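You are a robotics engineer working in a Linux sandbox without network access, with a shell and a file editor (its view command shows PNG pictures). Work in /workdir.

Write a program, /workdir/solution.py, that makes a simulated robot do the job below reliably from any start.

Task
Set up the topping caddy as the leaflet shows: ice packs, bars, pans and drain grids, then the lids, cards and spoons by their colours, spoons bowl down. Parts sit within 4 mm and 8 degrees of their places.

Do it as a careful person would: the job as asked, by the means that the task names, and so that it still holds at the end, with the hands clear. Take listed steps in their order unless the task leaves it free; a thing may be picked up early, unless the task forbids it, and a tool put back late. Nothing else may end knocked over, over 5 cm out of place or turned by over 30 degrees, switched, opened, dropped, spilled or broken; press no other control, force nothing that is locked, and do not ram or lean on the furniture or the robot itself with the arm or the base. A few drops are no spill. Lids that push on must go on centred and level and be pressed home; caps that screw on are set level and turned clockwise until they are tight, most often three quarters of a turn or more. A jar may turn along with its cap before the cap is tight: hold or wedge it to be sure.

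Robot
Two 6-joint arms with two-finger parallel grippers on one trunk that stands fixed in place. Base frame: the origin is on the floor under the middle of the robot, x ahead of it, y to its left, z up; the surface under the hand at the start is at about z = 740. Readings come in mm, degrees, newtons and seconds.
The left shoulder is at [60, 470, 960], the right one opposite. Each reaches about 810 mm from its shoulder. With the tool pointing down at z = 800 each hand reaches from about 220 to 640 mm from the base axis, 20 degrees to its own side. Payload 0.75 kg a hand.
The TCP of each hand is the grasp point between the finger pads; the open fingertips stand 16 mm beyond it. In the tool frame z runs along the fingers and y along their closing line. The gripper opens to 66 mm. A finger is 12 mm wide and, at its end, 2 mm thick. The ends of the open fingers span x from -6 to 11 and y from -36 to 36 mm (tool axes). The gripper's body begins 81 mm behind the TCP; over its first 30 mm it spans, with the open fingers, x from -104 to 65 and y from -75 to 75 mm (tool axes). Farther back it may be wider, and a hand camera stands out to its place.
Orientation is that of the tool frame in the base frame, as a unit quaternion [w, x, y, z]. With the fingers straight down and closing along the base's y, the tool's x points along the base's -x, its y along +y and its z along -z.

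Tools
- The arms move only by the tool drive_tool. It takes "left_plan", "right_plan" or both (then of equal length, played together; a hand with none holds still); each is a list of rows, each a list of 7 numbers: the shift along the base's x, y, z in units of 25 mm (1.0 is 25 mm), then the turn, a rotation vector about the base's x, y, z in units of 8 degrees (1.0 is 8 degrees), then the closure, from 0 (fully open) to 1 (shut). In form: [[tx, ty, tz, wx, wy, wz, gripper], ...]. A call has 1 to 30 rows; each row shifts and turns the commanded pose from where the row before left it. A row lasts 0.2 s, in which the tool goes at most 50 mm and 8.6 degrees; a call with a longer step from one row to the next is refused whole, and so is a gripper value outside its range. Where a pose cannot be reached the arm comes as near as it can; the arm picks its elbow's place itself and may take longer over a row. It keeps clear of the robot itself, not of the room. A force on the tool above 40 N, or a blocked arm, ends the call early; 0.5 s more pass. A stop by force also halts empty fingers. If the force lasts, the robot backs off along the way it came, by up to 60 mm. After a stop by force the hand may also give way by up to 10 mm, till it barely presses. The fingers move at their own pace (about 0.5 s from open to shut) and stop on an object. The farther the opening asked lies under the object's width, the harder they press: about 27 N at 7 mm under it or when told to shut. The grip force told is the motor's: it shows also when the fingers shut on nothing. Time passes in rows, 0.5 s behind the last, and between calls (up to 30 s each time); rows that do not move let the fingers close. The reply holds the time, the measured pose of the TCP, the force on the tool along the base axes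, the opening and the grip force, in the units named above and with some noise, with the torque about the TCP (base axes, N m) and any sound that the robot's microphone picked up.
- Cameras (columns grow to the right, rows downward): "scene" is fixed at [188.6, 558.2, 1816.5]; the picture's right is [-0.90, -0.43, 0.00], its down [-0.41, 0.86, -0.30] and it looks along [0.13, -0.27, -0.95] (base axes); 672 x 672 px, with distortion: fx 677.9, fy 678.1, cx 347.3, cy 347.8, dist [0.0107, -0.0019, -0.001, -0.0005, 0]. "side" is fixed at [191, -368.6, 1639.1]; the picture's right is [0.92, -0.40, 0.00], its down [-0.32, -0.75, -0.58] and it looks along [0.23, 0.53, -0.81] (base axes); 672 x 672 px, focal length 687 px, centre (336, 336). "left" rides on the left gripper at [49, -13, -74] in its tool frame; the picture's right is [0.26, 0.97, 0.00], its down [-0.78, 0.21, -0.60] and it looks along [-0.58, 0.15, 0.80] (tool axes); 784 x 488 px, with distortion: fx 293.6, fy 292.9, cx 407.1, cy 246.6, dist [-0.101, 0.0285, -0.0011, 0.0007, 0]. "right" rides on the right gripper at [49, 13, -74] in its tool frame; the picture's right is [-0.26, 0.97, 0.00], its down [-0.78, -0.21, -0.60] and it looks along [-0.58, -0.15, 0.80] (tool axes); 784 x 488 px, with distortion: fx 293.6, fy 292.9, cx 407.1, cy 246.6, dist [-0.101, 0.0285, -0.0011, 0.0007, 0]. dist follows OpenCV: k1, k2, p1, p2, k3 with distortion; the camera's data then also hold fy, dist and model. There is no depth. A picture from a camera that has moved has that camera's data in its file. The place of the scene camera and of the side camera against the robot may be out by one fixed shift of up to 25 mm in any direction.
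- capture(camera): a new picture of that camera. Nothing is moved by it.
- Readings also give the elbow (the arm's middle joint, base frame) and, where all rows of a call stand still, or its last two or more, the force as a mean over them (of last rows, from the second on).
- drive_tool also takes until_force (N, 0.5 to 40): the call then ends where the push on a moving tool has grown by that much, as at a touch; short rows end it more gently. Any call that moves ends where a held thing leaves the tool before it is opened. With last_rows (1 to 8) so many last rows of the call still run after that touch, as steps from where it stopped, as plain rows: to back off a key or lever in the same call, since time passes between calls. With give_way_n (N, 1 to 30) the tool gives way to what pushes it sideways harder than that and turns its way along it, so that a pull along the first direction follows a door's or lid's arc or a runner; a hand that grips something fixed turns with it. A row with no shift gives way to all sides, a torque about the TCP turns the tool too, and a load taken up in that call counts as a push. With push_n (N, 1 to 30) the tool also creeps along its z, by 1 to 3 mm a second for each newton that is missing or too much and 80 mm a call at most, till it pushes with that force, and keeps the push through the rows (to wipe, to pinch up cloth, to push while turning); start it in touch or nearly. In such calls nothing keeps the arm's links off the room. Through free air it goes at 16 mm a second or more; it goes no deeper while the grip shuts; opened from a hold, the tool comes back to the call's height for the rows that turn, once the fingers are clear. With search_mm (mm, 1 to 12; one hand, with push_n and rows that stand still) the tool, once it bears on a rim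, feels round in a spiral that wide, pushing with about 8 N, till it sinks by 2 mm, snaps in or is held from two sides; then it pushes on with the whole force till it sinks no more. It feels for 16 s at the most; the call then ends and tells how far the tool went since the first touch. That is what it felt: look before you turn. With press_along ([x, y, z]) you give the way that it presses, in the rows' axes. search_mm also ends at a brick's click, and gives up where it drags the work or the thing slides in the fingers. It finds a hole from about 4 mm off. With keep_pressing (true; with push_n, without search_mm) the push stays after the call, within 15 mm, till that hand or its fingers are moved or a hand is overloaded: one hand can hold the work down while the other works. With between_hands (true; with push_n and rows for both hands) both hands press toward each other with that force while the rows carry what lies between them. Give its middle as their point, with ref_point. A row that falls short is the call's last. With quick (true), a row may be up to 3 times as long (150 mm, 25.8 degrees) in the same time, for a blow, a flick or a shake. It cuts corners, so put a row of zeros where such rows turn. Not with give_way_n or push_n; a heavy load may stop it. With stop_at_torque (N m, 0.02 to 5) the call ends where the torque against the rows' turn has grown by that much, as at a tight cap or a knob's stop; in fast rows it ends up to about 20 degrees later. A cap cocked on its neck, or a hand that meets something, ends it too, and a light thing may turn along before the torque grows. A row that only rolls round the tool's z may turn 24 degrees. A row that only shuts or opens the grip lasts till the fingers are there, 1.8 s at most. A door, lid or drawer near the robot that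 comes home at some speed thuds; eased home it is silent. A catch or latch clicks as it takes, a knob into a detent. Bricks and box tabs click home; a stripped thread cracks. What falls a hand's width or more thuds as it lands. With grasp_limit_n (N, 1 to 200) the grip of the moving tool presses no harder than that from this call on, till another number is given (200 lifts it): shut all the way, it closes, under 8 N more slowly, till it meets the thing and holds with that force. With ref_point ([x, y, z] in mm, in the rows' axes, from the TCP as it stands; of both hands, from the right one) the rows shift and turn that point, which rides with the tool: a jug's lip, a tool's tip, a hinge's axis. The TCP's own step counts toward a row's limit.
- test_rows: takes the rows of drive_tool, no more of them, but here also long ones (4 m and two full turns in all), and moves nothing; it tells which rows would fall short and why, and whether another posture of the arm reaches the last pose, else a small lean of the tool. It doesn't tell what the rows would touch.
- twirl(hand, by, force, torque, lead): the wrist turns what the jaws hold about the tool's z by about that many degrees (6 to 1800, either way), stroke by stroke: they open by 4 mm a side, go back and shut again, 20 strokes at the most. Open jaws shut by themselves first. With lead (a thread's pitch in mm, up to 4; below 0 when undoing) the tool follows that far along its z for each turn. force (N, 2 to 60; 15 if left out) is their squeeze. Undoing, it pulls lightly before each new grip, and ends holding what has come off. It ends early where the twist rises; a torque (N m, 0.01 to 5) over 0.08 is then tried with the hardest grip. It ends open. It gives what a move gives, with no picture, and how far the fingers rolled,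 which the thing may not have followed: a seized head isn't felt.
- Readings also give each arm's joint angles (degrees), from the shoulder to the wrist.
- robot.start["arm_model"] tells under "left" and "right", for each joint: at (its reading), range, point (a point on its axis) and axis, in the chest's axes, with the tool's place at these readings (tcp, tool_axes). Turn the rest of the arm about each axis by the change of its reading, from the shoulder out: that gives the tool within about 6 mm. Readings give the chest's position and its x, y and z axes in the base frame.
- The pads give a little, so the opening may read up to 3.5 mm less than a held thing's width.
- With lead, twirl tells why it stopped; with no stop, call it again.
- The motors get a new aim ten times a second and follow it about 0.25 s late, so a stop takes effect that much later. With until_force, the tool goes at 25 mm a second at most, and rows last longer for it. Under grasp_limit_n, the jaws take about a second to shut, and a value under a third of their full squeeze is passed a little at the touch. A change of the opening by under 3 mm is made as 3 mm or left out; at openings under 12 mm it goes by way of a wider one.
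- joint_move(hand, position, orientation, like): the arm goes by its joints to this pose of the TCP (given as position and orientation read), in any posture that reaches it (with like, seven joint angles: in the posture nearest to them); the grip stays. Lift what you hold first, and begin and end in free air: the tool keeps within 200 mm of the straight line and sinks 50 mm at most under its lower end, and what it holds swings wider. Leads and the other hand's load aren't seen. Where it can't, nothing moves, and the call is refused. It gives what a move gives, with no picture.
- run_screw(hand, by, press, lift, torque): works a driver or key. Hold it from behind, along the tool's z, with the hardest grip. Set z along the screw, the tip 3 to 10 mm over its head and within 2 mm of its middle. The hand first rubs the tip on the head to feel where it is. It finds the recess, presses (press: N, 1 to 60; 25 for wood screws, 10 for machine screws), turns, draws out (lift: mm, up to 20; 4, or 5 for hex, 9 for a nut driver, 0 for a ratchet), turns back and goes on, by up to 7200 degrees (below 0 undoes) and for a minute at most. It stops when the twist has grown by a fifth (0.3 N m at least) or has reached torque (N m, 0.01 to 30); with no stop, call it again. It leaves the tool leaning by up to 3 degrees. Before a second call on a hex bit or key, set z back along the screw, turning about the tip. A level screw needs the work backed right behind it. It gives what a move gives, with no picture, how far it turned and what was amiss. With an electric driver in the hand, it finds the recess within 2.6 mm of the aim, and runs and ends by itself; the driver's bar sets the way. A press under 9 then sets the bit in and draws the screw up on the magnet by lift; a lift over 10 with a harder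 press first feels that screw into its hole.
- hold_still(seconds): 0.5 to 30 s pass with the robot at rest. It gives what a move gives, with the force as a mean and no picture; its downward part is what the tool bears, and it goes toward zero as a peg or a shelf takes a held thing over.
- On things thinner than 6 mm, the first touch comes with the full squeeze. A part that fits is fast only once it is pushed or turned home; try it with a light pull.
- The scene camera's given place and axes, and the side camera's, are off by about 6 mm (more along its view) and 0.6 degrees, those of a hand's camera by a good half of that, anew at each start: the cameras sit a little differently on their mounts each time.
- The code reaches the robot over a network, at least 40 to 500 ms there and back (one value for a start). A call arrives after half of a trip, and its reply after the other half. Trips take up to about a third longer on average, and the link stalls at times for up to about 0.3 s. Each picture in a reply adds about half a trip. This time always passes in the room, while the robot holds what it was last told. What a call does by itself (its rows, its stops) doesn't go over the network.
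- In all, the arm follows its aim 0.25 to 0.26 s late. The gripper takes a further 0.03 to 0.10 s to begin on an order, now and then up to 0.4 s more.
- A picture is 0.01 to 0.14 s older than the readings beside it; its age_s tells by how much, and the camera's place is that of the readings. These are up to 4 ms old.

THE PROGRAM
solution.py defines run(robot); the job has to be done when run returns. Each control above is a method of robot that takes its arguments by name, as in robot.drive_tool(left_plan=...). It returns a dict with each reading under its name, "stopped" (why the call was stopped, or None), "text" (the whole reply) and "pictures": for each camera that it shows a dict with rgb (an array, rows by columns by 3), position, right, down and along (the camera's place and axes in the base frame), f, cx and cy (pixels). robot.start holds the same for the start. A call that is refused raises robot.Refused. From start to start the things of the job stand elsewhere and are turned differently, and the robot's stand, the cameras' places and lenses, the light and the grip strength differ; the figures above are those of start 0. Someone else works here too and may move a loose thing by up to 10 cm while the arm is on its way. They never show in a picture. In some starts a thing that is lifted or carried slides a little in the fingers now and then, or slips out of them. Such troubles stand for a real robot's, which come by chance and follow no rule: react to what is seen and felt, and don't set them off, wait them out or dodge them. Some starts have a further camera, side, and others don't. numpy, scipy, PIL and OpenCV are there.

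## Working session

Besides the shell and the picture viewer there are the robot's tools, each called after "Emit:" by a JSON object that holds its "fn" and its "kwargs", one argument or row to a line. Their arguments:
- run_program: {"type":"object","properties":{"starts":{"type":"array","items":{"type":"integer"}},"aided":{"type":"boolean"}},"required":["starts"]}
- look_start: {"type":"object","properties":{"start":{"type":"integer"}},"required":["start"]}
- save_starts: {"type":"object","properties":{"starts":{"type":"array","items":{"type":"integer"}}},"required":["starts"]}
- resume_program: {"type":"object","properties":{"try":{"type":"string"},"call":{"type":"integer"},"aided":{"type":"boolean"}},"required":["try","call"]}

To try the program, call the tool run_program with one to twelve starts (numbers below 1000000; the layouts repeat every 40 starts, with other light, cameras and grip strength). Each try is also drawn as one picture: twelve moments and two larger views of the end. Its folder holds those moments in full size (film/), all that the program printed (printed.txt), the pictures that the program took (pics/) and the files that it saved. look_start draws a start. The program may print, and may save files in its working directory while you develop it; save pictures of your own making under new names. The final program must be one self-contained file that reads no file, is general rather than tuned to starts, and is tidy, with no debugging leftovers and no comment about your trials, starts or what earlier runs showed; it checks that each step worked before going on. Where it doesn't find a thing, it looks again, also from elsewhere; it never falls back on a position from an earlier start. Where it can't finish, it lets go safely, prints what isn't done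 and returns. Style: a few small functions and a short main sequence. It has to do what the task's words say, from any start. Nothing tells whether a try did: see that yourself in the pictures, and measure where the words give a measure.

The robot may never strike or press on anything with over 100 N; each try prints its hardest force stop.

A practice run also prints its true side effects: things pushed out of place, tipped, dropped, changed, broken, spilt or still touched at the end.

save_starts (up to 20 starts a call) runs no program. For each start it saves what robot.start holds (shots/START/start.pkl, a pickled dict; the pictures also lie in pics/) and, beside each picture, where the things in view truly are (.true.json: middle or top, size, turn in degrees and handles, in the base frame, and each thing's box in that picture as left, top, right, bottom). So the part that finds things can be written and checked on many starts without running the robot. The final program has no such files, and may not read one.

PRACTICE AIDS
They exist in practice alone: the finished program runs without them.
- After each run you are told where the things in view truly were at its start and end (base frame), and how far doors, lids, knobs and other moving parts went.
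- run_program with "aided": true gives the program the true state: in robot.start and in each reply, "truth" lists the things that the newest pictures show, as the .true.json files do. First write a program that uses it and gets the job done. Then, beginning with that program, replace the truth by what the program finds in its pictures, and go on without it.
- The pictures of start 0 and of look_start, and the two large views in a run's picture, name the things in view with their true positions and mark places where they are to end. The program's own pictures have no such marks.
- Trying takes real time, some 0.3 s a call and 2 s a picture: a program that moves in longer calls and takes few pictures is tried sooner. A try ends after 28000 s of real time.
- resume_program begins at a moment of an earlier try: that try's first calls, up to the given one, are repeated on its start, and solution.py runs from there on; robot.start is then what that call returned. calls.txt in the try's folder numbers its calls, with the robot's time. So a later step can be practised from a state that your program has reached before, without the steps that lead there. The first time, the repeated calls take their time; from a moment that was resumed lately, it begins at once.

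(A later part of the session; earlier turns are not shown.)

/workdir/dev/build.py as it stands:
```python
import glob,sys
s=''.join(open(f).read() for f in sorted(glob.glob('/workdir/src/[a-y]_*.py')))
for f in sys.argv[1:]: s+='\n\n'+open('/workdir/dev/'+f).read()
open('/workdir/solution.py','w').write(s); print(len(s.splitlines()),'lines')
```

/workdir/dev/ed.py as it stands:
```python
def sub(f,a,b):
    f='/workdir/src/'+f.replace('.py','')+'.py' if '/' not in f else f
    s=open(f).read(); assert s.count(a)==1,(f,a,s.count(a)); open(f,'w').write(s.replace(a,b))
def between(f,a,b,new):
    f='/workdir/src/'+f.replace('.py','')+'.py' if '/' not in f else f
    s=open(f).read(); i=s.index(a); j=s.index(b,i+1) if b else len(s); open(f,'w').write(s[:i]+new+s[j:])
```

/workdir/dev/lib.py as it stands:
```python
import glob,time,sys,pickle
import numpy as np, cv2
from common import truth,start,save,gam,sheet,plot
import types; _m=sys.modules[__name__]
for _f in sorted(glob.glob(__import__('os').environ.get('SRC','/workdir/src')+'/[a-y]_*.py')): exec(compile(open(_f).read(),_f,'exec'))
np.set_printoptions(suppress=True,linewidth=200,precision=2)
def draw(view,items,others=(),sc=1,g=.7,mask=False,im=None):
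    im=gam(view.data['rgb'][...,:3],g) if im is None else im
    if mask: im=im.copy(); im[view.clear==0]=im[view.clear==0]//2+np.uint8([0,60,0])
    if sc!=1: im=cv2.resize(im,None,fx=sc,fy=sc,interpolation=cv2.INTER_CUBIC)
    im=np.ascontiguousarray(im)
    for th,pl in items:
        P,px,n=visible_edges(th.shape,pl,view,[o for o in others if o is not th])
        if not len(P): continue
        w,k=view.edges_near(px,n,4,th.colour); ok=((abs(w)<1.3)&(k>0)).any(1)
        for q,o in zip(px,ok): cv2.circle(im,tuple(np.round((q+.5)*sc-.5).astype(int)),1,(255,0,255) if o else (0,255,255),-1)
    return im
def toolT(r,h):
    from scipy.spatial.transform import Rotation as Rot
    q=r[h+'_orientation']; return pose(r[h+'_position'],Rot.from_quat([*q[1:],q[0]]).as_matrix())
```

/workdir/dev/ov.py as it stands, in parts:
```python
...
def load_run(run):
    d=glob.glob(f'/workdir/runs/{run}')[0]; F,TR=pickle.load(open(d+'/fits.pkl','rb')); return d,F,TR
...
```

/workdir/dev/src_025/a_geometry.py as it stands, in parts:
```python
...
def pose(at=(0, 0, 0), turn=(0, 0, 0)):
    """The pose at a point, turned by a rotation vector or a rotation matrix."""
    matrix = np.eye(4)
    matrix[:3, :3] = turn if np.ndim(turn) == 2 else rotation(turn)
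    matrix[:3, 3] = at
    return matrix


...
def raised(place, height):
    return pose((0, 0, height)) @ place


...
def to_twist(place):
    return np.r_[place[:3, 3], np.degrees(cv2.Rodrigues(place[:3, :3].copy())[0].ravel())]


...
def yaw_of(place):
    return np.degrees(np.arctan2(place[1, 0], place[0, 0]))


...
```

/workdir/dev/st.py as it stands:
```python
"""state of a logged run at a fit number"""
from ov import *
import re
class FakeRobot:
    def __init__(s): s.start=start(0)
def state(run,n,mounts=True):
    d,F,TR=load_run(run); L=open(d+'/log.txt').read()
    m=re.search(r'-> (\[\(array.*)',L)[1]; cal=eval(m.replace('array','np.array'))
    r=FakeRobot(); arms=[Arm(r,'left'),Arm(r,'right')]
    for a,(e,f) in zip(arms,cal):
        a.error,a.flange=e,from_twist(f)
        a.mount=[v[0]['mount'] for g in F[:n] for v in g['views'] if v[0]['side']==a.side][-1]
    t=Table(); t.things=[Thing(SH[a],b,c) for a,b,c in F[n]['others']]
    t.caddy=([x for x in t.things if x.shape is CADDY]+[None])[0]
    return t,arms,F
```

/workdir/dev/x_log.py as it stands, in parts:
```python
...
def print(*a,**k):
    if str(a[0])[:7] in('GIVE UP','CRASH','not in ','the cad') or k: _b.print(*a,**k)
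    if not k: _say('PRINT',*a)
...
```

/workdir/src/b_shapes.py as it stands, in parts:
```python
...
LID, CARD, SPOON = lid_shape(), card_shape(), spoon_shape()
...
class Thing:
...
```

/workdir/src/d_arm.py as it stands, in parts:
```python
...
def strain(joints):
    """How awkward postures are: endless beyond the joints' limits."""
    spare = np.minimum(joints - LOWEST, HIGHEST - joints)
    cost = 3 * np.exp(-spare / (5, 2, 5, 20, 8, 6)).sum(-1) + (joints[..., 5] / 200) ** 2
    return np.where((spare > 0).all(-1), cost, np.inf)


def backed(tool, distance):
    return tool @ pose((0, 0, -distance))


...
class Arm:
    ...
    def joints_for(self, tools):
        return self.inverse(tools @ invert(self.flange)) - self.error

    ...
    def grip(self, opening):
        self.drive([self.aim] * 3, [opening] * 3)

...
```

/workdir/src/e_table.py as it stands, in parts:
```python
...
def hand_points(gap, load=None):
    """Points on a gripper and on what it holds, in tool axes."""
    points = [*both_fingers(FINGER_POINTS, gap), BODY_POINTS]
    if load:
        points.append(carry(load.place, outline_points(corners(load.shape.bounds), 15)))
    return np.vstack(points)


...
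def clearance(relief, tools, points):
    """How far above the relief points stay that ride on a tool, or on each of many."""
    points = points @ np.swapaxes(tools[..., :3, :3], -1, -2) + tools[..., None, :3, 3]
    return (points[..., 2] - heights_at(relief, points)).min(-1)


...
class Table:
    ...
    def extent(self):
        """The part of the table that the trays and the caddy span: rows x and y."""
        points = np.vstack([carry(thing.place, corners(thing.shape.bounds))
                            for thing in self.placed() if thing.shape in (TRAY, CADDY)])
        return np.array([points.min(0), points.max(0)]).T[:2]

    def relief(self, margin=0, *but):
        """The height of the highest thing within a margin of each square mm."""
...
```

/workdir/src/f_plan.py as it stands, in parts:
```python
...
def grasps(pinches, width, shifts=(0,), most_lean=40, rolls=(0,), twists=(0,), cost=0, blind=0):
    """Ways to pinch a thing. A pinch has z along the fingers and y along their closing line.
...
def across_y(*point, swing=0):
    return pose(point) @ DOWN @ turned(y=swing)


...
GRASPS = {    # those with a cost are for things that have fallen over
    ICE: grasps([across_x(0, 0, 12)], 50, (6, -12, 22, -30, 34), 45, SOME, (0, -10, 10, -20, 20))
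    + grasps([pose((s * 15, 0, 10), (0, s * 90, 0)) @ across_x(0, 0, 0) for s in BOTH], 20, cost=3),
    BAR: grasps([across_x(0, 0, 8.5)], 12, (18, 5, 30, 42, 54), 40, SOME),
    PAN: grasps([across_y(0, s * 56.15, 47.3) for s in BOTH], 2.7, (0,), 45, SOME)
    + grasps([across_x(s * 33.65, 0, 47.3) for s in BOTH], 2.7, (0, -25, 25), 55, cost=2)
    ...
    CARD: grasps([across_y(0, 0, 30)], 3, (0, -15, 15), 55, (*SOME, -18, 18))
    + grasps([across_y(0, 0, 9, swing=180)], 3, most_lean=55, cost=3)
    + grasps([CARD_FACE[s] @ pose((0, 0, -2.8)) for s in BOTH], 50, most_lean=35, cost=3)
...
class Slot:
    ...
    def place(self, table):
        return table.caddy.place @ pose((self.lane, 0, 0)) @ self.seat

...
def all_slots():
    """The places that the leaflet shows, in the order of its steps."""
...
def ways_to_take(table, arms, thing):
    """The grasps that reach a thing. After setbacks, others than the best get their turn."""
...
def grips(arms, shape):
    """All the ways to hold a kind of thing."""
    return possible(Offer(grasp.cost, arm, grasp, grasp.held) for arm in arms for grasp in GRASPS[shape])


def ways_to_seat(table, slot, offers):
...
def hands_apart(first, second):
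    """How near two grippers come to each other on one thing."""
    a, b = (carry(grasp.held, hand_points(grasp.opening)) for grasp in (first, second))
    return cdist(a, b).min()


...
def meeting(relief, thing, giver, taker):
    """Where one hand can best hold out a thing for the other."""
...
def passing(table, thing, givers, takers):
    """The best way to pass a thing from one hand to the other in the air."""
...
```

```bash
cd /workdir; cat > /tmp/v6.py <<'E'
import sys; sys.path.insert(0,'/workdir/dev')
from st import *
d,F,TR=load_run('026_start44'); n=len(F)-1
t,arms,F=state('026_start44',n)
f=max([f for f in F[-14:] if f['who']=='likeliest'],key=lambda f:f['count']*(f['support']-.45)); pl=f['place']
print([(str(x),x.place[:3,3].round()) for x in t.things]); print(t.extent())
mid=pose(CARD.bounds.mean(0)); th=Thing(CARD,'red',pl); t.things.append(th); print(to_twist(pl@mid),pl[:3,:3].round(2))
rel=t.relief(0,th)
for arm in arms:
  for g in GRASPS[CARD]:
    if g.width<10: continue
    tools=pl@g.tools
    if tools[0,2,2]>0: continue
    st=strain(arm.joints_for(np.array([tools, raised(tools, 20), backed(tools, 55)])))[:,0]
    if np.isfinite(st[0]): print(arm.side,g.cost,st.round(1),clearance(rel,tools,hand_points(g.opening)).round(1), tools[0,:3,2].round(2))
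E
cd dev; timeout 120 python /tmp/v6.py | head -50
```

```text
[('caddy', array([486., 214., 740.])), ('yellow lid', array([412., 205., 815.])), ('green lid', array([486., 215., 816.])), ('red lid', array([563., 227., 816.])), ('pan', array([412., 202., 774.])), ('pan', array([562., 225., 774.])), ('pan', array([486., 214., 774.])), ('tray', array([552., 466., 740.])), ('yellow card', array([424., 108., 753.])), ('green card', array([500., 119., 753.])), ('blue ice pack', array([437., 207., 751.])), ('blue ice pack', array([535., 222., 752.])), ('drain grid', array([564., 226., 778.])), ('drain grid', array([488., 216., 778.])), ('drain grid', array([414., 204., 778.])), ('tray', array([ 561., -134.,  740.])), ('yellow spoon', array([ 640., -211.,  750.])), ('green spoon', array([ 639., -250.,  750.])), ('red spoon', array([ 641., -173.,  751.])), ('bar', array([524., 220., 799.])), ('bar', array([449., 210., 798.])), ('card holder', array([689., 380., 744.])), ('card holder', array([686., 556., 744.])), ('card holder', array([688., 469., 744.])), ('rails', array([ 561., -134.,  740.]))]
[[ 351.5   729.69]
 [-278.98  606.89]]
[693.58 472.41 755.84  68.42  70.26  70.54] [[-0.03 -0.    1.  ]
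 [ 1.   -0.    0.03]
 [ 0.    1.    0.  ]]
left 4.96 [1.8 1.4 1.8] [7.7] [ 0.58  0.02 -0.82]
left 4.4399999999999995 [0.6 0.4 0.5] [7.8] [ 0.5   0.01 -0.86]
left 4.0 [0.2 0.1 0.2] [8.] [ 0.43  0.01 -0.9 ]
left 3.64 [0.1 0.  0. ] [8.2] [ 0.35  0.01 -0.94]
left 3.36 [0.1 0.  0. ] [8.5] [ 0.26  0.01 -0.97]
left 3.16 [1.1 0.6 0.1] [8.8] [ 0.18  0.01 -0.98]
left 6.96 [1.7 1.3 1.8] [9.3] [ 0.58  0.02 -0.82]
left 6.4399999999999995 [0.6 0.4 0.5] [9.4] [ 0.5   0.01 -0.86]
left 6.0 [0.2 0.1 0.2] [9.6] [ 0.43  0.01 -0.9 ]
left 5.640000000000001 [0.1 0.  0. ] [9.8] [ 0.35  0.01 -0.94]
left 5.36 [0.1 0.  0. ] [10.1] [ 0.26  0.01 -0.97]
left 5.16 [1.  0.6 0.1] [10.4] [ 0.18  0.01 -0.98]
```

```bash
cd /workdir; cat > /tmp/v6.py <<'E'
import sys; sys.path.insert(0,'/workdir/dev')
from st import *
d,F,TR=load_run('026_start44'); n=len(F)-1
t,arms,F=state('026_start44',n)
f=max([f for f in F[-14:] if f['who']=='likeliest'],key=lambda f:f['count']*(f['support']-.45)); pl=f['place']
slots=all_slots(); sl=[s for s in slots if s.shape is CARD][2]
mid=pose(CARD.bounds.mean(0)); th=Thing(CARD,'red',pl); t.things.append(th); sl.thing=th
gv=ways_to_take(t,arms,th); print(len(gv))
print(sl.place(t)[:3,3], yaw_of(t.caddy.place))
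tk=ways_to_seat(t,sl,grips(arms,CARD)); print(len(tk),[(o.arm.side,round(o.cost,1),to_twist(o.grasp.held).round()) for o in tk[:6]])
E
cd dev; timeout 120 python /tmp/v6.py | head -50; grep -E "PRINT|TEXT" ../runs/026_start44/log.txt | tail -20 | cut -c1-200
```

```text
12
[575.36 130.27 752.  ] 8.478075674074722
116 [('left', np.float64(0.8), array([ -0.,   0.,  41.,   0., 165.,   0.])), ('left', np.float64(0.8), array([  0.,   0.,  41., 178.,   0., -23.])), ('left', np.float64(1.0), array([ -1.,   0.,  41.,   0., 160.,   0.])), ('left', np.float64(1.0), array([  1.,   0.,  41., 177.,   0., -31.])), ('left', np.float64(1.2), array([  1.,   0.,  41.,   0., 170.,   0.])), ('left', np.float64(1.2), array([ -1.,  -0.,  41., 179.,   0., -16.]))]
 800 1740 c720  PRINT no hand gets at the red card
 800 1740 c720  PRINT no hand gets at the red card
 801 1740 c720  PRINT no hand gets at the red card
 801 1740 c720  PRINT no hand gets at the red card
 801 1740 c720  PRINT no hand gets at the red card
 801 1740 c720  PRINT no hand gets at the red card
 801 1740 c720  PRINT no hand gets at the red card
 801 1740 c720  PRINT no hand gets at the red card
 801 1740 c720  PRINT no hand gets at the red card
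 802 1740 c720  PRINT no hand gets at the red card
 802 1740 c720  PRINT no hand gets at the red card
 802 1740 c720  PRINT no hand gets at the red card
 802 1740 c720  PRINT no hand gets at the red card
 802 1740 c720  PRINT no hand gets at the red card
 802 1740 c720  PRINT no hand gets at the red card
 803 1740 c720  PRINT no hand gets at the red card
 803 1740 c720  PRINT no hand gets at the red card
 803 1740 c720  PRINT no hand gets at the red card
 803 1740 c720  PRINT the red card does not get into its place
 805 1748 c721  PRINT not in place: red card, yellow spoon, green spoon, red spoon
```

```bash
cd /workdir; cat >> /tmp/v6.py <<'E'
mids=[grip for grip in grips(arms, CARD) if any(grip.arm is not taker.arm and hands_apart(grip.grasp, taker.grasp) > 20 for taker in tk[:4])]
print(len(mids),[(o.arm.side,round(o.cost,1),to_twist(o.grasp.held).round()) for o in mids[:4]])
print([o.arm.side for o in tk].count('right'))
for g in gv[:6]:
    print(to_twist(g.grasp.held).round(), np.sort([hands_apart(g.grasp,m.grasp) for m in mids]).round()[::-1][:8])
o=passing(t,th,gv,mids); print(o.cost)
rel=t.relief(15,th)
print([meeting(rel,th,gv[0],m).cost for m in mids[:30] if hands_apart(gv[0].grasp,m.grasp)>12])
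E
cd dev; timeout 120 python /tmp/v6.py | tail -n +4 | cut -c1-400
```

```text
72 [('right', 3.0, array([ -0., -14.,  17., -69.,  69.,  69.])), ('right', 3.0, array([ -0., -14.,  11., -69., -69., -69.])), ('right', 3.0, array([  0.,  14.,  11.,  69., -69.,  69.])), ('right', 3.0, array([  0.,  14.,  17.,  69.,  69., -69.]))]
0
[  0.  14.  14.  58.  58. -76.] [2. 1. 1. 1. 1. 1. 1. 1.]
[  0.  14.  13.  54.  54. -78.] [1. 1. 1. 1. 1. 1. 1. 1.]
[  0.  14.  12.  51.  51. -79.] [1. 1. 1. 1. 1. 1. 1. 1.]
[  0.  14.  15.  62.  62. -74.] [2. 2. 2. 1. 1. 1. 1. 1.]
[  0.  14.  11.  47.  47. -81.] [1. 1. 1. 1. 1. 1. 1. 1.]
[  0.  16.  14.  58.  58. -76.] [2. 2. 2. 1. 1. 1. 1. 1.]
inf
[]
```

```bash
cd /workdir/dev; cat > /tmp/e8.py <<'E'
import sys; sys.path.insert(0,'/workdir/dev')
from ed import *
sub('f_plan','grasps([across_y(0, 0, 9, swing=180)], 3','grasps([across_y(0, 0, 6, swing=180)], 3')
sub('f_plan','hands_apart(grip.grasp, taker.grasp) > 20 for','hands_apart(grip.grasp, taker.grasp) > 13 for')
E
python /tmp/e8.py; cd ..; python dev/build.py; cd dev; timeout 250 python /tmp/v5.py | cut -c1-300
```

```text
2192 lines
[693.58 472.41 755.84  68.42  70.26  70.54] [1.   0.03 0.  ]
hand over left 14.178042196721282 [  0.    14.1   13.66  58.11  58.11 -75.73] [422.35 -44.58 832.73  61.66  91.63  33.81] 1s
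hand over right 10.244718944600201 [  1.63  -0.    -5.18   7.85  -0.   179.83] [ 489.13 -125.05  892.08  -72.54   60.87   79.16] 3s
seat left 0.43232570659243863 [ -0.34   0.    41.3    0.   165.     0.  ] [575.36 130.27 752.     0.     0.     8.48] 3s
[693.58 472.41 755.84  70.18 -68.27 -68.07] [-1.   -0.03 -0.  ]
hand over left 13.689625027525972 [  0.    14.03  15.32  83.74 -83.74  58.63] [ 392.8  -149.62  833.79   -1.79 -124.42  -75.86] 1s
hand over right 10.244718944600201 [-1.63  0.   -5.18  0.   -5.    0.  ] [ 489.13 -125.05  892.08  -58.53  -69.75  -63.87] 3s
seat left 0.43232570659243863 [  0.34   0.    41.3  178.46   0.   -23.49] [ 575.36  130.27  752.      0.      0.   -171.52] 3s
```

```bash
cd /workdir/dev; cat x_log.py | head -120; cat x_strict.py x_guard.py x_lim.py x_drop.py
```

```text
import pickle as _pk, time as _t, builtins as _b
np.set_printoptions(suppress=True,linewidth=200,precision=1)
_LOG=open('log.txt','w',buffering=1); _FITS=[]; _TRUTH={}; _S=dict(pic=0,t0=_t.time(),depth=0,time=0,table=None,arms=None,calls=0)
def _say(*a): _b.print('%4.0f %4.0f c%d'%(_t.time()-_S['t0'],_S['time'],_S['calls']),'  '*_S['depth'],*a,file=_LOG)
def print(*a,**k):
    if str(a[0])[:7] in('GIVE UP','CRASH','not in ','the cad') or k: _b.print(*a,**k)
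    if not k: _say('PRINT',*a)
def _wrap(name,show=lambda *a,**k:'',after=None):
    f=globals()[name]
    def g(*a,**k):
        _say(name,show(*a,**k)); _S['depth']+=1
        try: r=f(*a,**k)
        finally: _S['depth']-=1
        if after: _say(' ->',after(r,*a,**k))
        return r
    globals()[name]=g
_look=Arm.look
def _lk(s):
    class P:
        def capture(_,**k):
            r=robot.capture(**k); _S['truth']=r.get('truth'); return r
    robot=s.robot; s.robot=P()
    try: v=_look(s)
    finally: s.robot=robot
    _TRUTH[_S['calls']+1]=_S['truth']; v.data['call']=_S['calls']+1
    _S['pic']+=1; _S['calls']+=1; v.data['n']=_S['pic']; v.data['side']=s.side; v.data['gap']=s.gap; v.data['mount']=s.mount; v.data['joints']=s.joints; v.data['base']=v.place
    return v
Arm.look=_lk
_fit=fit
def fit(thing,views,guess,spread,others=(),frame=None):
    r=_fit(thing,views,guess,spread,others,frame); fr=guess if frame is None else frame
    _FITS.append(dict(shape=thing.shape.name,colour=thing.colour,views=[({k:x for k,x in v.data.items() if k!='rgb'},v.place) for v in views],guess=guess,spread=spread,frame=frame,
        others=[(o.shape.name,o.colour,o.place) for o in others],place=r.place,support=r.support,count=r.count,who=_sys._getframe(1).f_code.co_name))
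    if _FITS[-1]['who']=='<genexpr>': _FITS[-1]['who']=_sys._getframe(2).f_code.co_name
    if _FITS[-1]['who'] not in('find','best_fit','likeliest'): _say('fit#%d'%(len(_FITS)-1),thing,'pic',[v.data.get('call') for v in views],'sup %.2f n %d'%(r.support,r.count),to_twist(invert(fr)@r.place@invert(guess)@fr))
    return r
_read=Arm.read
def _rd(s,reply):
    _read(s,reply); _S['time']=reply['time_s']; _S['reply']=reply; _S['calls']+='arm_model' not in reply
    t=reply.get('text','')
    if any(w in t for w in('sound','heard','short','reach','thud','click','left the')): _say('TEXT',' '.join(l for l in t.splitlines() if any(w in l for w in('sound','heard','short','reach','thud','click','left the')))[:300])
Arm.read=_rd
_drive=Arm.drive; _MOVES=[]
def _dr(s,aims,openings,**k):
    q0=s.joints.copy()
    try: _drive(s,aims,openings,**k)
    finally: _MOVES.append(dict(side=s.side,q0=q0,c=s.inverse(np.array(aims[:len(openings)])),q=s.joints.copy(),call=_S['calls'],held=s.load and s.load.shape.name,raw=_S['reply'][s.side+'_joint angles']))
Arm.drive=_dr
_play=Arm.play
def _fo(s,rows,**k):
    a=s.tool(); goal=s.tool(rows[-1]); who=_sys._getframe(1).f_code.co_name
    try: _play(s,rows,**k)
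    finally:
        b=s.tool(); _say(s.side[0].upper(),who,goal[:3,3],'d %.0f'%np.linalg.norm(goal[:3,3]-a[:3,3]),'miss',b[:3,3]-goal[:3,3],to_twist(b@invert(goal))[3:],'q',s.joints.round().astype(int),'gap %.1f'%s.gap,'F',np.round(_S['reply'][s.side+'_contact_force']).astype(int))
Arm.play=_fo
_go=Arm.go_on
def _g2(s,tool,step,point,*a,**k):
    try: _go(s,tool,step,point,*a,**k)
    finally: _say(s.side[0].upper(),'go_on %.0f'%np.linalg.norm(step),'miss',-s.miss(pose(step*np.ones(3))@tool,point),step_between(tool,s.tool())[3:],'q',s.joints.round(1),'F',np.round(_S['reply'][s.side+'_contact_force']).astype(int))
Arm.go_on=_g2
_KEY={'ice pack':'ice','bar':'pan bar','pan':'topping pan','drain grid':'grid','lid':'lid','card':'card','spoon':'spoon','caddy':'caddy'}
def _true(slot,table):
    """true offset of the nearest like thing from the slot, in the caddy's axes"""
    tr=_S.get('truth') or []; c=[t for t in tr if 'caddy' in t['name']]
    if c: _S['cad']=c[0]
    c=_S.get('cad'); ts=[t for t in tr if _KEY[slot.shape.name] in t['name']]
    if not c or not ts: return None
    yaw=min((c['yaw']+k for k in(0,180,-180,360,-360)),key=lambda y:abs(y-yaw_of(table.caddy.place)))
    C=pose((*c['centre'][:2],740),(0,0,yaw))@pose((0,7,0)); want=carry(pose((slot.lane,0,0))@slot.seat,slot.shape.bounds.mean(0))
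    t=min(ts,key=lambda t:np.linalg.norm(carry(invert(C),t['centre'])-want)); e=carry(invert(C),t['centre'])-want
    return (e,'yaw',(t['yaw']-yaw+90)%180-90,'tilt',t['tilt']) if np.linalg.norm(e)<90 else None
_grip=Arm.grip
def _gr(s,o):
    a=s.tool(); _grip(s,o); _say(s.side[0].upper(),'grip',o,'gap',s.gap,'force',_S['reply'][s.side+'_finger_force'],'moved',offset(a,s.tool()))
Arm.grip=_gr
def _keep(table,arms,*a): _S['table'],_S['arms']=table,arms; return ''
_wrap('spot_caddy',after=lambda r,*a,**k:'%.2f'%r.support)
_wrap('survey',_keep,after=lambda r,t,a:str([(x.error,to_twist(x.flange)) for x in a])+'\n'+'\n'.join('      %s %s'%(x,None if x.place is None else to_twist(x.place)) for x in t.things))
_wrap('plan',after=lambda r,*a:('PLAN',r.step,r.arm and r.arm.side,round(r.cost,1),r.goal and to_twist(r.goal.place),'hold',r.grasp and to_twist(r.grasp.held)))
for _n in('take','straighten','seat','put_down','hand_over','seek','let_go','close_on','inspect','seek_caddy','nudge','draw_caddy_near','set_down'): _wrap(_n)
_wrap('likeliest',after=lambda r,t,th,*a:('LIKELY',str(th),[('%.2f/%d gap %.0f'%(f.support,f.count,gap_below(t,th,f.place)),carry(f.place,th.shape.bounds.mean(0)).round(),f.place[2,:3].round(1)) for f in r[:2]]))
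_wrap('seek_about',after=lambda r,t,a,th,*x:('SOUGHT',str(th),None if r is None else (carry(r,th.shape.bounds.mean(0)).round(),r[2,:3].round(2)),'true',sorted([(t['centre'],t['yaw'],t['tilt']) for t in _S.get('truth') or [] if _KEY[th.shape.name] in t['name']],key=lambda t:np.linalg.norm(np.array(t[0])-(x[0] if r is None else r[:3,3])))[:1]))
_wrap('lower',after=lambda r,table,arm,goal,*a:('LOWER',str(arm.load),r,round(height_over(arm,goal),1),'true',_true(_S['slot'],_S['table'])))
_fill=fill
def fill(table,arms,slot):
    _S['slot']=slot; _say('FILL',str(slot.thing),slot.lane)
    try: _fill(table,arms,slot); _say('DONE',str(slot.thing),slot.error(table),'true',_true(slot,table))
    except DeadEnd as t:
        if not globals().get('LOOSE',1): raise
        print('GIVE UP',t)
        for a in arms:
            if a.load: a.grip(FULL_GAP); a.lose()
_inspect=inspect
def inspect(table,*a):
    r=_inspect(table,*a); _say('SEEN',str(_S['slot'].thing),_S['slot'].error(table),'true',_true(_S['slot'],table)); return r
import sys as _sys
_run=run
def run(robot):
    try: _run(robot)
    except Exception:
        import traceback; _say(traceback.format_exc()); print('CRASH',traceback.format_exc().splitlines()[-1])
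    finally:
        _pk.dump((_FITS,_TRUTH),open('fits.pkl','wb')); _pk.dump(_MOVES,open('moves.pkl','wb'))

LOOSE=0
import signal as _signal, faulthandler as _fh, time as _time, sys as _sys
cv2.setNumThreads(1)
class _Guard:
    """watchdog: ends the try if it computes too long between calls or runs too long"""
    def __init__(s,robot,total):
        s._r=robot; s._end=_time.time()+total; s.Refused=robot.Refused; s.start=robot.start; s.n=0; s.busy=0.0
        def boom(*a): raise KeyboardInterrupt('watchdog')
        try: _signal.signal(_signal.SIGALRM,boom); s._sig=True
        except ValueError: s._sig=False
        s._arm()
    def _arm(s):
        if s._sig: _signal.alarm(240)
        _fh.dump_traceback_later(300,exit=True,file=_sys.__stderr__)
    def off(s):
        if s._sig: _signal.alarm(0)
        _fh.cancel_dump_traceback_later()
    def __getattr__(s,name):
        f=getattr(s._r,name)
        def call(**k):
            if _time.time()>s._end: raise KeyboardInterrupt('total time')
            s._arm(); s.n+=1; t=_time.time(); r=f(**k); s.busy+=_time.time()-t; s._arm(); return r
        return call
_inner=run
def run(robot):
    g=_Guard(robot,globals().get('LIMIT',2400)); t=_time.time()
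    try: _inner(g)
    except KeyboardInterrupt:
        import traceback; print('CRASH','watchdog',[f.name for f in traceback.extract_tb(_sys.exc_info()[2])][3:9])
    finally:
        g.off(); print('calls',g.n,'real %.0f s, in robot %.0f s, cpu %.0f s'%(_time.time()-t,g.busy,_time.process_time()),'rss',__import__('resource').getrusage(0).ru_maxrss//1024,flush=True)
LIMIT=2500; SPOONS=[(416,248),(507,225),(551,168)]
import os as _os
_RNG=np.random.default_rng(_os.getpid()); _DROPPED=set(); _hover=hover
def hover(table,arm,goal):
    """experiment: lets some loads fall on the way"""
    th=arm.load.thing
    if th not in _DROPPED:
        _DROPPED.add(th)
        if _RNG.random()<globals().get('DROPS',{}).get(th.shape.name,0.4):
            rows=arm.paced(route(table,arm,arm.nearest_joints(tool_over(arm,goal,goal.depth+HOVER))),35); k=max(2,int(len(rows)*_RNG.uniform(.25,1)))
            load,arm.load=arm.load,None
            arm.drive([arm.command(q) for q in rows[:k]],[arm.opening]*(k-2)+[min(load.width+25,66)]*2); arm.load=load
            _say('DROP',str(th),carry(arm.tool()@load.place,th.shape.bounds.mean(0)))
            raise Trouble(f'the {arm.lose()} was let fall')
    return _hover(table,arm,goal)
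```

```bash
cd /workdir/dev; timeout 280 python sim.py 1 -xx_log.py -xx_strict.py 2>&1 | tail -15 | cut -c1-250
```

```text
1 40 41 37 37 20 20 21 20 20 39 18 18 19 19 19 19 35 36 36 calls 516 59s {} {}
```

```bash
cd /workdir; nproc; free -g | head -2; python dev/build.py x_log.py x_strict.py x_guard.py x_lim.py; grep -c "while " solution.py; grep -n "^ *while " solution.py; cat dev/sm.sh
```

```text
2
               total        used        free      shared  buff/cache   available
Mem:               3           0           3           0           0           3
2336 lines
3
#!/bin/bash
# sm.sh RUN_startS [n] : compact story of a try
grep -E "FILL|DONE|PRINT|TEXT|LOWER|SEEN|SOUGHT|DROP" /workdir/runs/$1/log.txt | sed -E 's/^ *[0-9]+ +[0-9]+ //; s/ +/ /g; s/array//g; s/np.float64//g; s/\(the readings.*//; s/approached as far as the arm can//' | awk '{k=$0; sub(/^c[0-9]+ /,"",k); if(k!=p) print; p=k}' | cut -c1-170 | head -${2:-200}
```

Emit:
{"fn": "run_program", "kwargs": {
  "starts": [84,87,89,95,99,100,111,115],
  "aided": true
}}

```text
start 84: the program ran to its end; ended at 1876 s after 864 calls; force stops 0; side effects: none; picture: runs/027_start84/film.png
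truly, at the start (base frame, mm): topping caddy middle [515.0, 181.0, 775.0], turned 5.0 degrees; ice pack middle [623.0, -38.0, 754.0], turned -95.0 degrees; pan bar middle [467.0, -213.0, 756.0], turned -92.0 degrees; ice pack middle [620.0, -116.0, 754.0], turned -89.0 degrees; pan bar middle [455.0, -285.0, 746.0], turned -94.0 degrees; topping pan middle [458.0, 559.0, 769.0], turned -90.0 degrees; drain grid middle [468.0, -31.0, 758.0], turned -92.0 degrees; yellow pan lid middle [599.0, 465.0, 758.0], turned -90.0 degrees; cheese card middle [689.0, 377.0, 764.0], turned -90.0 degrees; yellow topping spoon middle [635.0, -215.0, 753.0], turned 88.0 degrees; topping pan middle [458.0, 465.0, 769.0], turned -90.0 degrees; drain grid middle [466.0, -97.0, 758.0], turned -92.0 degrees; green pan lid middle [599.0, 371.0, 758.0], turned -90.0 degrees; chives card middle [689.0, 553.0, 764.0], turned -90.0 degrees; green topping spoon middle [633.0, -253.0, 753.0], turned 88.0 degrees; topping pan middle [458.0, 371.0, 769.0], turned -90.0 degrees
truly, at the end (base frame, mm): topping caddy middle [492.0, 201.0, 775.0], turned 12.0 degrees; ice pack middle [442.0, 195.0, 762.0], turned 13.0 degrees; pan bar middle [454.0, 198.0, 804.0], turned -168.0 degrees; ice pack middle [539.0, 217.0, 762.0], turned 13.0 degrees; pan bar middle [527.0, 216.0, 804.0], turned 12.0 degrees; topping pan middle [565.0, 222.0, 799.0], turned -167.0 degrees; drain grid middle [418.0, 190.0, 792.0], turned 13.0 degrees; yellow pan lid middle [418.0, 191.0, 831.0], turned -167.0 degrees; cheese card middle [437.0, 97.0, 772.0], turned -168.0 degrees; yellow topping spoon middle [400.0, 267.0, 814.0], turned 12.0 degrees; topping pan middle [490.0, 207.0, 799.0], turned 13.0 degrees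; drain grid middle [489.0, 208.0, 792.0], turned 13.0 degrees; green pan lid middle [490.0, 208.0, 831.0], turned -167.0 degrees; chives card middle [512.0, 113.0, 772.0], turned -168.0 degrees; green topping spoon middle [472.0, 285.0, 814.0], turned 12.0 degrees; topping pan middle [418.0, 190.0, 799.0], turned 13.0 degrees
the caddy is set up
calls 864 real 1012 s, in robot 793 s, cpu 136 s rss 226

start 87: the program ran to its end; ended at 2314 s after 990 calls; force stops 0; side effects: none; picture: runs/027_start87/film.png
truly, at the start (base frame, mm): topping caddy middle [525.0, 111.0, 775.0], turned -91.0 degrees; ice pack middle [581.0, -97.0, 754.0], turned -96.0 degrees; pan bar middle [423.0, -271.0, 756.0], turned -93.0 degrees; ice pack middle [577.0, -175.0, 754.0], turned -90.0 degrees; pan bar middle [391.0, -347.0, 746.0], turned 87.0 degrees; topping pan middle [402.0, 502.0, 769.0], turned -90.0 degrees; drain grid middle [426.0, -89.0, 758.0], turned -93.0 degrees; yellow pan lid middle [543.0, 408.0, 758.0], turned -90.0 degrees; cheese card middle [633.0, 319.0, 764.0], turned -90.0 degrees; yellow topping spoon middle [590.0, -274.0, 753.0], turned 87.0 degrees; topping pan middle [402.0, 408.0, 769.0], turned -90.0 degrees; drain grid middle [423.0, -155.0, 758.0], turned -93.0 degrees; green pan lid middle [543.0, 314.0, 758.0], turned -90.0 degrees; chives card middle [633.0, 495.0, 764.0], turned -90.0 degrees; green topping spoon middle [589.0, -312.0, 753.0], turned 87.0 degrees; topping pan middle [402.0, 314.0, 769.0], turned -90.0 degrees
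truly, at the end (base frame, mm): topping caddy middle [525.0, 111.0, 775.0], turned -91.0 degrees; ice pack middle [532.0, 161.0, 762.0], turned 90.0 degrees; pan bar middle [533.0, 149.0, 804.0], turned 90.0 degrees; ice pack middle [531.0, 60.0, 762.0], turned -91.0 degrees; pan bar middle [532.0, 73.0, 804.0], turned 90.0 degrees; topping pan middle [533.0, 35.0, 799.0], turned 90.0 degrees; drain grid middle [534.0, 188.0, 792.0], turned -89.0 degrees; yellow pan lid middle [534.0, 188.0, 831.0], turned -89.0 degrees; cheese card middle [437.0, 187.0, 772.0], turned 90.0 degrees; yellow topping spoon middle [609.0, 185.0, 814.0], turned -91.0 degrees; topping pan middle [532.0, 111.0, 799.0], turned 90.0 degrees; drain grid middle [531.0, 110.0, 792.0], turned -90.0 degrees; green pan lid middle [532.0, 111.0, 831.0], turned -90.0 degrees; chives card middle [437.0, 112.0, 772.0], turned 89.0 degrees; green topping spoon middle [610.0, 118.0, 813.0], turned -91.0 degrees; topping pan middle [535.0, 188.0, 799.0], turned -90.0 degrees
not in place: green spoon
calls 990 real 1295 s, in robot 923 s, cpu 274 s rss 334

start 89: the program ran to its end; ended at 2121 s after 965 calls; force stops 0; side effects: none; picture: runs/027_start89/film.png
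truly, at the start (base frame, mm): topping caddy middle [479.0, 102.0, 775.0], turned 15.0 degrees; ice pack middle [570.0, -91.0, 754.0], turned -92.0 degrees; pan bar middle [423.0, -273.0, 756.0], turned -89.0 degrees; ice pack middle [572.0, -169.0, 754.0], turned -86.0 degrees; pan bar middle [392.0, -345.0, 755.0], turned 119.0 degrees; topping pan middle [404.0, 512.0, 769.0], turned -91.0 degrees; drain grid middle [415.0, -92.0, 758.0], turned -89.0 degrees; yellow pan lid middle [543.0, 415.0, 758.0], turned -91.0 degrees; cheese card middle [631.0, 325.0, 764.0], turned -91.0 degrees; yellow topping spoon middle [590.0, -267.0, 753.0], turned 91.0 degrees; topping pan middle [402.0, 418.0, 769.0], turned -91.0 degrees; drain grid middle [416.0, -158.0, 758.0], turned -89.0 degrees; green pan lid middle [540.0, 321.0, 758.0], turned -91.0 degrees; chives card middle [635.0, 500.0, 764.0], turned -91.0 degrees; green topping spoon middle [591.0, -305.0, 753.0], turned 91.0 degrees; topping pan middle [400.0, 324.0, 769.0], turned -91.0 degrees
truly, at the end (base frame, mm): topping caddy middle [453.0, 127.0, 775.0], turned 14.0 degrees; ice pack middle [405.0, 120.0, 762.0], turned -165.0 degrees; pan bar middle [414.0, 125.0, 804.0], turned -166.0 degrees; ice pack middle [502.0, 141.0, 762.0], turned 15.0 degrees; pan bar middle [488.0, 143.0, 804.0], turned -166.0 degrees; topping pan middle [525.0, 152.0, 799.0], turned 14.0 degrees; drain grid middle [379.0, 114.0, 792.0], turned 15.0 degrees; yellow pan lid middle [378.0, 114.0, 831.0], turned -165.0 degrees; cheese card middle [402.0, 22.0, 772.0], turned 14.0 degrees; yellow topping spoon middle [359.0, 189.0, 814.0], turned 14.0 degrees; topping pan middle [452.0, 134.0, 799.0], turned 14.0 degrees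; drain grid middle [452.0, 135.0, 792.0], turned 15.0 degrees; green pan lid middle [453.0, 134.0, 831.0], turned -166.0 degrees; chives card middle [475.0, 41.0, 772.0], turned -165.0 degrees; green topping spoon middle [432.0, 211.0, 814.0], turned 14.0 degrees; topping pan middle [379.0, 114.0, 799.0], turned 15.0 degrees
the caddy is set up
calls 965 real 1143 s, in robot 886 s, cpu 171 s rss 217

start 95: the program ran to its end; ended at 2374 s after 978 calls; force stops 0; side effects: none; picture: runs/027_start95/film.png
truly, at the start (base frame, mm): topping caddy middle [463.0, 217.0, 775.0], turned -21.0 degrees; ice pack middle [566.0, 6.0, 754.0], turned -94.0 degrees; pan bar middle [413.0, -172.0, 756.0], turned -91.0 degrees; ice pack middle [565.0, -72.0, 754.0], turned -88.0 degrees; pan bar middle [419.0, -250.0, 746.0], turned 90.0 degrees; topping pan middle [408.0, 609.0, 769.0], turned -90.0 degrees; drain grid middle [411.0, 10.0, 758.0], turned -91.0 degrees; yellow pan lid middle [549.0, 515.0, 758.0], turned -90.0 degrees; cheese card middle [639.0, 427.0, 764.0], turned -90.0 degrees; yellow topping spoon middle [581.0, -170.0, 753.0], turned 89.0 degrees; topping pan middle [408.0, 515.0, 769.0], turned -90.0 degrees; drain grid middle [410.0, -56.0, 758.0], turned -91.0 degrees; green pan lid middle [549.0, 421.0, 758.0], turned -90.0 degrees; chives card middle [639.0, 603.0, 764.0], turned -90.0 degrees; green topping spoon middle [581.0, -208.0, 753.0], turned 89.0 degrees; topping pan middle [408.0, 421.0, 769.0], turned -90.0 degrees
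truly, at the end (base frame, mm): topping caddy middle [463.0, 217.0, 775.0], turned -21.0 degrees; ice pack middle [419.0, 239.0, 762.0], turned 159.0 degrees; pan bar middle [430.0, 236.0, 804.0], turned 159.0 degrees; ice pack middle [512.0, 204.0, 762.0], turned 159.0 degrees; pan bar middle [501.0, 209.0, 804.0], turned 159.0 degrees; topping pan middle [536.0, 196.0, 799.0], turned 158.0 degrees; drain grid middle [395.0, 251.0, 792.0], turned -21.0 degrees; yellow pan lid middle [395.0, 251.0, 831.0], turned 159.0 degrees; cheese card middle [360.0, 161.0, 772.0], turned -21.0 degrees; yellow topping spoon middle [423.0, 321.0, 814.0], turned -23.0 degrees; topping pan middle [466.0, 222.0, 799.0], turned -22.0 degrees; drain grid middle [465.0, 223.0, 792.0], turned 159.0 degrees; green pan lid middle [467.0, 223.0, 831.0], turned 159.0 degrees; chives card middle [431.0, 134.0, 772.0], turned -21.0 degrees; green topping spoon middle [496.0, 294.0, 814.0], turned -21.0 degrees; topping pan middle [395.0, 250.0, 799.0], turned -21.0 degrees
the caddy is set up
calls 978 real 1257 s, in robot 949 s, cpu 205 s rss 260

start 99: the program ran to its end; ended at 2466 s after 1075 calls; force stops 0; side effects: none; picture: runs/027_start99/film.png
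truly, at the start (base frame, mm): topping caddy middle [551.0, 168.0, 775.0], turned 99.0 degrees; ice pack middle [617.0, -45.0, 754.0], turned -93.0 degrees; pan bar middle [467.0, -225.0, 756.0], turned -90.0 degrees; ice pack middle [617.0, -123.0, 754.0], turned -87.0 degrees; pan bar middle [415.0, -305.0, 746.0], turned -87.0 degrees; topping pan middle [458.0, 559.0, 769.0], turned -90.0 degrees; drain grid middle [462.0, -43.0, 758.0], turned -90.0 degrees; yellow pan lid middle [599.0, 465.0, 758.0], turned -90.0 degrees; cheese card middle [689.0, 377.0, 764.0], turned -90.0 degrees; yellow topping spoon middle [635.0, -221.0, 753.0], turned 90.0 degrees; topping pan middle [458.0, 465.0, 769.0], turned -90.0 degrees; drain grid middle [462.0, -109.0, 758.0], turned -90.0 degrees; green pan lid middle [599.0, 371.0, 758.0], turned -90.0 degrees; chives card middle [689.0, 553.0, 764.0], turned -90.0 degrees; green topping spoon middle [635.0, -259.0, 753.0], turned 90.0 degrees; topping pan middle [458.0, 371.0, 769.0], turned -90.0 degrees
truly, at the end (base frame, mm): topping caddy middle [516.0, 184.0, 775.0], turned 100.0 degrees; ice pack middle [520.0, 132.0, 762.0], turned 100.0 degrees; pan bar middle [516.0, 145.0, 804.0], turned 100.0 degrees; ice pack middle [503.0, 231.0, 762.0], turned -81.0 degrees; pan bar middle [503.0, 220.0, 804.0], turned 100.0 degrees; topping pan middle [497.0, 256.0, 799.0], turned 100.0 degrees; drain grid middle [524.0, 105.0, 792.0], turned -80.0 degrees; yellow pan lid middle [524.0, 108.0, 831.0], turned -80.0 degrees; cheese card middle [616.0, 124.0, 772.0], turned -80.0 degrees; yellow topping spoon middle [446.0, 95.0, 814.0], turned 100.0 degrees; topping pan middle [509.0, 181.0, 799.0], turned 100.0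 degrees; drain grid middle [509.0, 180.0, 792.0], turned -80.0 degrees; green pan lid middle [508.0, 180.0, 831.0], turned -80.0 degrees; chives card middle [604.0, 198.0, 772.0], turned 100.0 degrees; green topping spoon middle [434.0, 169.0, 814.0], turned 100.0 degrees; topping pan middle [524.0, 107.0, 799.0], turned -80.0 degrees
the caddy is set up
calls 1075 real 1334 s, in robot 1064 s, cpu 179 s rss 212

start 100: the program ran to its end; ended at 1776 s after 823 calls; force stops 0; side effects: none; picture: runs/027_start100/film.png
truly, at the start (base frame, mm): topping caddy middle [529.0, 116.0, 775.0], turned 89.0 degrees; ice pack middle [568.0, -84.0, 754.0], turned -91.0 degrees; pan bar middle [426.0, -269.0, 756.0], turned -88.0 degrees; ice pack middle [571.0, -162.0, 754.0], turned -85.0 degrees; pan bar middle [427.0, -305.0, 756.0], turned -88.0 degrees; topping pan middle [408.0, 509.0, 769.0], turned -90.0 degrees; drain grid middle [413.0, -88.0, 758.0], turned -88.0 degrees; yellow pan lid middle [549.0, 415.0, 758.0], turned -90.0 degrees; cheese card middle [639.0, 327.0, 764.0], turned -90.0 degrees; yellow topping spoon middle [593.0, -259.0, 753.0], turned 92.0 degrees; topping pan middle [408.0, 415.0, 769.0], turned -90.0 degrees; drain grid middle [416.0, -154.0, 758.0], turned -88.0 degrees; green pan lid middle [549.0, 321.0, 758.0], turned -90.0 degrees; chives card middle [639.0, 503.0, 764.0], turned -90.0 degrees; green topping spoon middle [594.0, -297.0, 753.0], turned 92.0 degrees; topping pan middle [408.0, 321.0, 769.0], turned -90.0 degrees
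truly, at the end (base frame, mm): topping caddy middle [498.0, 139.0, 775.0], turned 88.0 degrees; ice pack middle [491.0, 86.0, 762.0], turned -92.0 degrees; pan bar middle [490.0, 100.0, 804.0], turned -91.0 degrees; ice pack middle [493.0, 187.0, 762.0], turned 88.0 degrees; pan bar middle [492.0, 176.0, 804.0], turned -92.0 degrees; topping pan middle [493.0, 214.0, 799.0], turned 88.0 degrees; drain grid middle [491.0, 61.0, 792.0], turned -91.0 degrees; yellow pan lid middle [490.0, 63.0, 831.0], turned -91.0 degrees; cheese card middle [639.0, 325.0, 764.0], turned -90.0 degrees; yellow topping spoon middle [593.0, -259.0, 753.0], turned 92.0 degrees; topping pan middle [491.0, 139.0, 799.0], turned -92.0 degrees; drain grid middle [491.0, 138.0, 792.0], turned 88.0 degrees; green pan lid middle [492.0, 139.0, 831.0], turned -92.0 degrees; chives card middle [639.0, 503.0, 764.0], turned -90.0 degrees; green topping spoon middle [594.0, -297.0, 753.0], turned 92.0 degrees; topping pan middle [491.0, 62.0, 799.0], turned -91.0 degrees
not in place: yellow card, green card, red card, yellow spoon, green spoon, red spoon
calls 823 real 930 s, in robot 693 s, cpu 149 s rss 236

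start 111: the program ran to its end; ended at 2575 s after 1116 calls; force stops 0; side effects: none; picture: runs/027_start111/film.png
truly, at the start (base frame, mm): topping caddy middle [557.0, 201.0, 775.0], turned -175.0 degrees; ice pack middle [617.0, 5.0, 754.0], turned -93.0 degrees; pan bar middle [467.0, -175.0, 756.0], turned -90.0 degrees; ice pack middle [617.0, -73.0, 754.0], turned -87.0 degrees; pan bar middle [490.0, -250.0, 746.0], turned -82.0 degrees; topping pan middle [458.0, 609.0, 769.0], turned -90.0 degrees; drain grid middle [485.0, 39.0, 760.0], turned 101.0 degrees; yellow pan lid middle [599.0, 515.0, 758.0], turned -90.0 degrees; cheese card middle [689.0, 427.0, 764.0], turned -90.0 degrees; yellow topping spoon middle [634.0, -171.0, 753.0], turned 90.0 degrees; topping pan middle [458.0, 515.0, 769.0], turned -90.0 degrees; drain grid middle [462.0, -59.0, 758.0], turned -90.0 degrees; green pan lid middle [599.0, 421.0, 758.0], turned -90.0 degrees; chives card middle [689.0, 603.0, 764.0], turned -90.0 degrees; green topping spoon middle [634.0, -209.0, 753.0], turned 90.0 degrees; topping pan middle [458.0, 421.0, 769.0], turned -90.0 degrees
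truly, at the end (base frame, mm): topping caddy middle [556.0, 202.0, 775.0], turned -175.0 degrees; ice pack middle [607.0, 199.0, 762.0], turned -175.0 degrees; pan bar middle [595.0, 197.0, 804.0], turned 5.0 degrees; ice pack middle [507.0, 189.0, 762.0], turned -175.0 degrees; pan bar middle [519.0, 192.0, 804.0], turned 5.0 degrees; topping pan middle [480.0, 188.0, 799.0], turned -175.0 degrees; drain grid middle [634.0, 199.0, 792.0], turned -175.0 degrees; yellow pan lid middle [632.0, 200.0, 831.0], turned -174.0 degrees; cheese card middle [625.0, 297.0, 772.0], turned 5.0 degrees; yellow topping spoon middle [634.0, -171.0, 753.0], turned 90.0 degrees; topping pan middle [557.0, 194.0, 799.0], turned 5.0 degrees; drain grid middle [559.0, 195.0, 792.0], turned 5.0 degrees; green pan lid middle [558.0, 195.0, 831.0], turned -175.0 degrees; chives card middle [548.0, 291.0, 772.0], turned -175.0 degrees; green topping spoon middle [635.0, -209.0, 753.0], turned 90.0 degrees; topping pan middle [631.0, 200.0, 799.0], turned 5.0 degrees
not in place: red card, yellow spoon, green spoon, red spoon
calls 1116 real 1489 s, in robot 1038 s, cpu 349 s rss 218

start 115: the program ran to its end; ended at 2807 s after 1280 calls; force stops 0; side effects: none; picture: runs/027_start115/film.png
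truly, at the start (base frame, mm): topping caddy middle [516.0, 214.0, 775.0], turned -87.0 degrees; ice pack middle [617.0, 5.0, 754.0], turned -93.0 degrees; pan bar middle [467.0, -175.0, 756.0], turned -90.0 degrees; ice pack middle [617.0, -73.0, 754.0], turned -87.0 degrees; pan bar middle [458.0, -245.0, 756.0], turned -58.0 degrees; topping pan middle [458.0, 609.0, 769.0], turned -90.0 degrees; drain grid middle [439.0, 36.0, 760.0], turned 87.0 degrees; yellow pan lid middle [599.0, 515.0, 758.0], turned -90.0 degrees; cheese card middle [689.0, 427.0, 764.0], turned -90.0 degrees; yellow topping spoon middle [635.0, -171.0, 753.0], turned 90.0 degrees; topping pan middle [458.0, 515.0, 769.0], turned -90.0 degrees; drain grid middle [462.0, -59.0, 758.0], turned -90.0 degrees; green pan lid middle [599.0, 421.0, 758.0], turned -90.0 degrees; chives card middle [689.0, 603.0, 764.0], turned -90.0 degrees; green topping spoon middle [635.0, -209.0, 753.0], turned 90.0 degrees; topping pan middle [458.0, 421.0, 769.0], turned -90.0 degrees
truly, at the end (base frame, mm): topping caddy middle [497.0, 227.0, 775.0], turned -80.0 degrees; ice pack middle [495.0, 277.0, 762.0], turned -80.0 degrees; pan bar middle [497.0, 266.0, 804.0], turned -79.0 degrees; ice pack middle [514.0, 178.0, 762.0], turned -80.0 degrees; pan bar middle [511.0, 191.0, 804.0], turned -79.0 degrees; topping pan middle [518.0, 154.0, 799.0], turned 101.0 degrees; drain grid middle [490.0, 303.0, 792.0], turned 101.0 degrees; yellow pan lid middle [491.0, 305.0, 831.0], turned -79.0 degrees; cheese card middle [395.0, 286.0, 772.0], turned 101.0 degrees; yellow topping spoon middle [567.0, 316.0, 814.0], turned -79.0 degrees; topping pan middle [503.0, 228.0, 799.0], turned 101.0 degrees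; drain grid middle [503.0, 228.0, 792.0], turned -79.0 degrees; green pan lid middle [504.0, 228.0, 831.0], turned -79.0 degrees; chives card middle [409.0, 211.0, 772.0], turned -80.0 degrees; green topping spoon middle [579.0, 241.0, 814.0], turned -79.0 degrees; topping pan middle [491.0, 304.0, 799.0], turned 101.0 degrees
the caddy is set up
calls 1280 real 1526 s, in robot 1233 s, cpu 203 s rss 319
```

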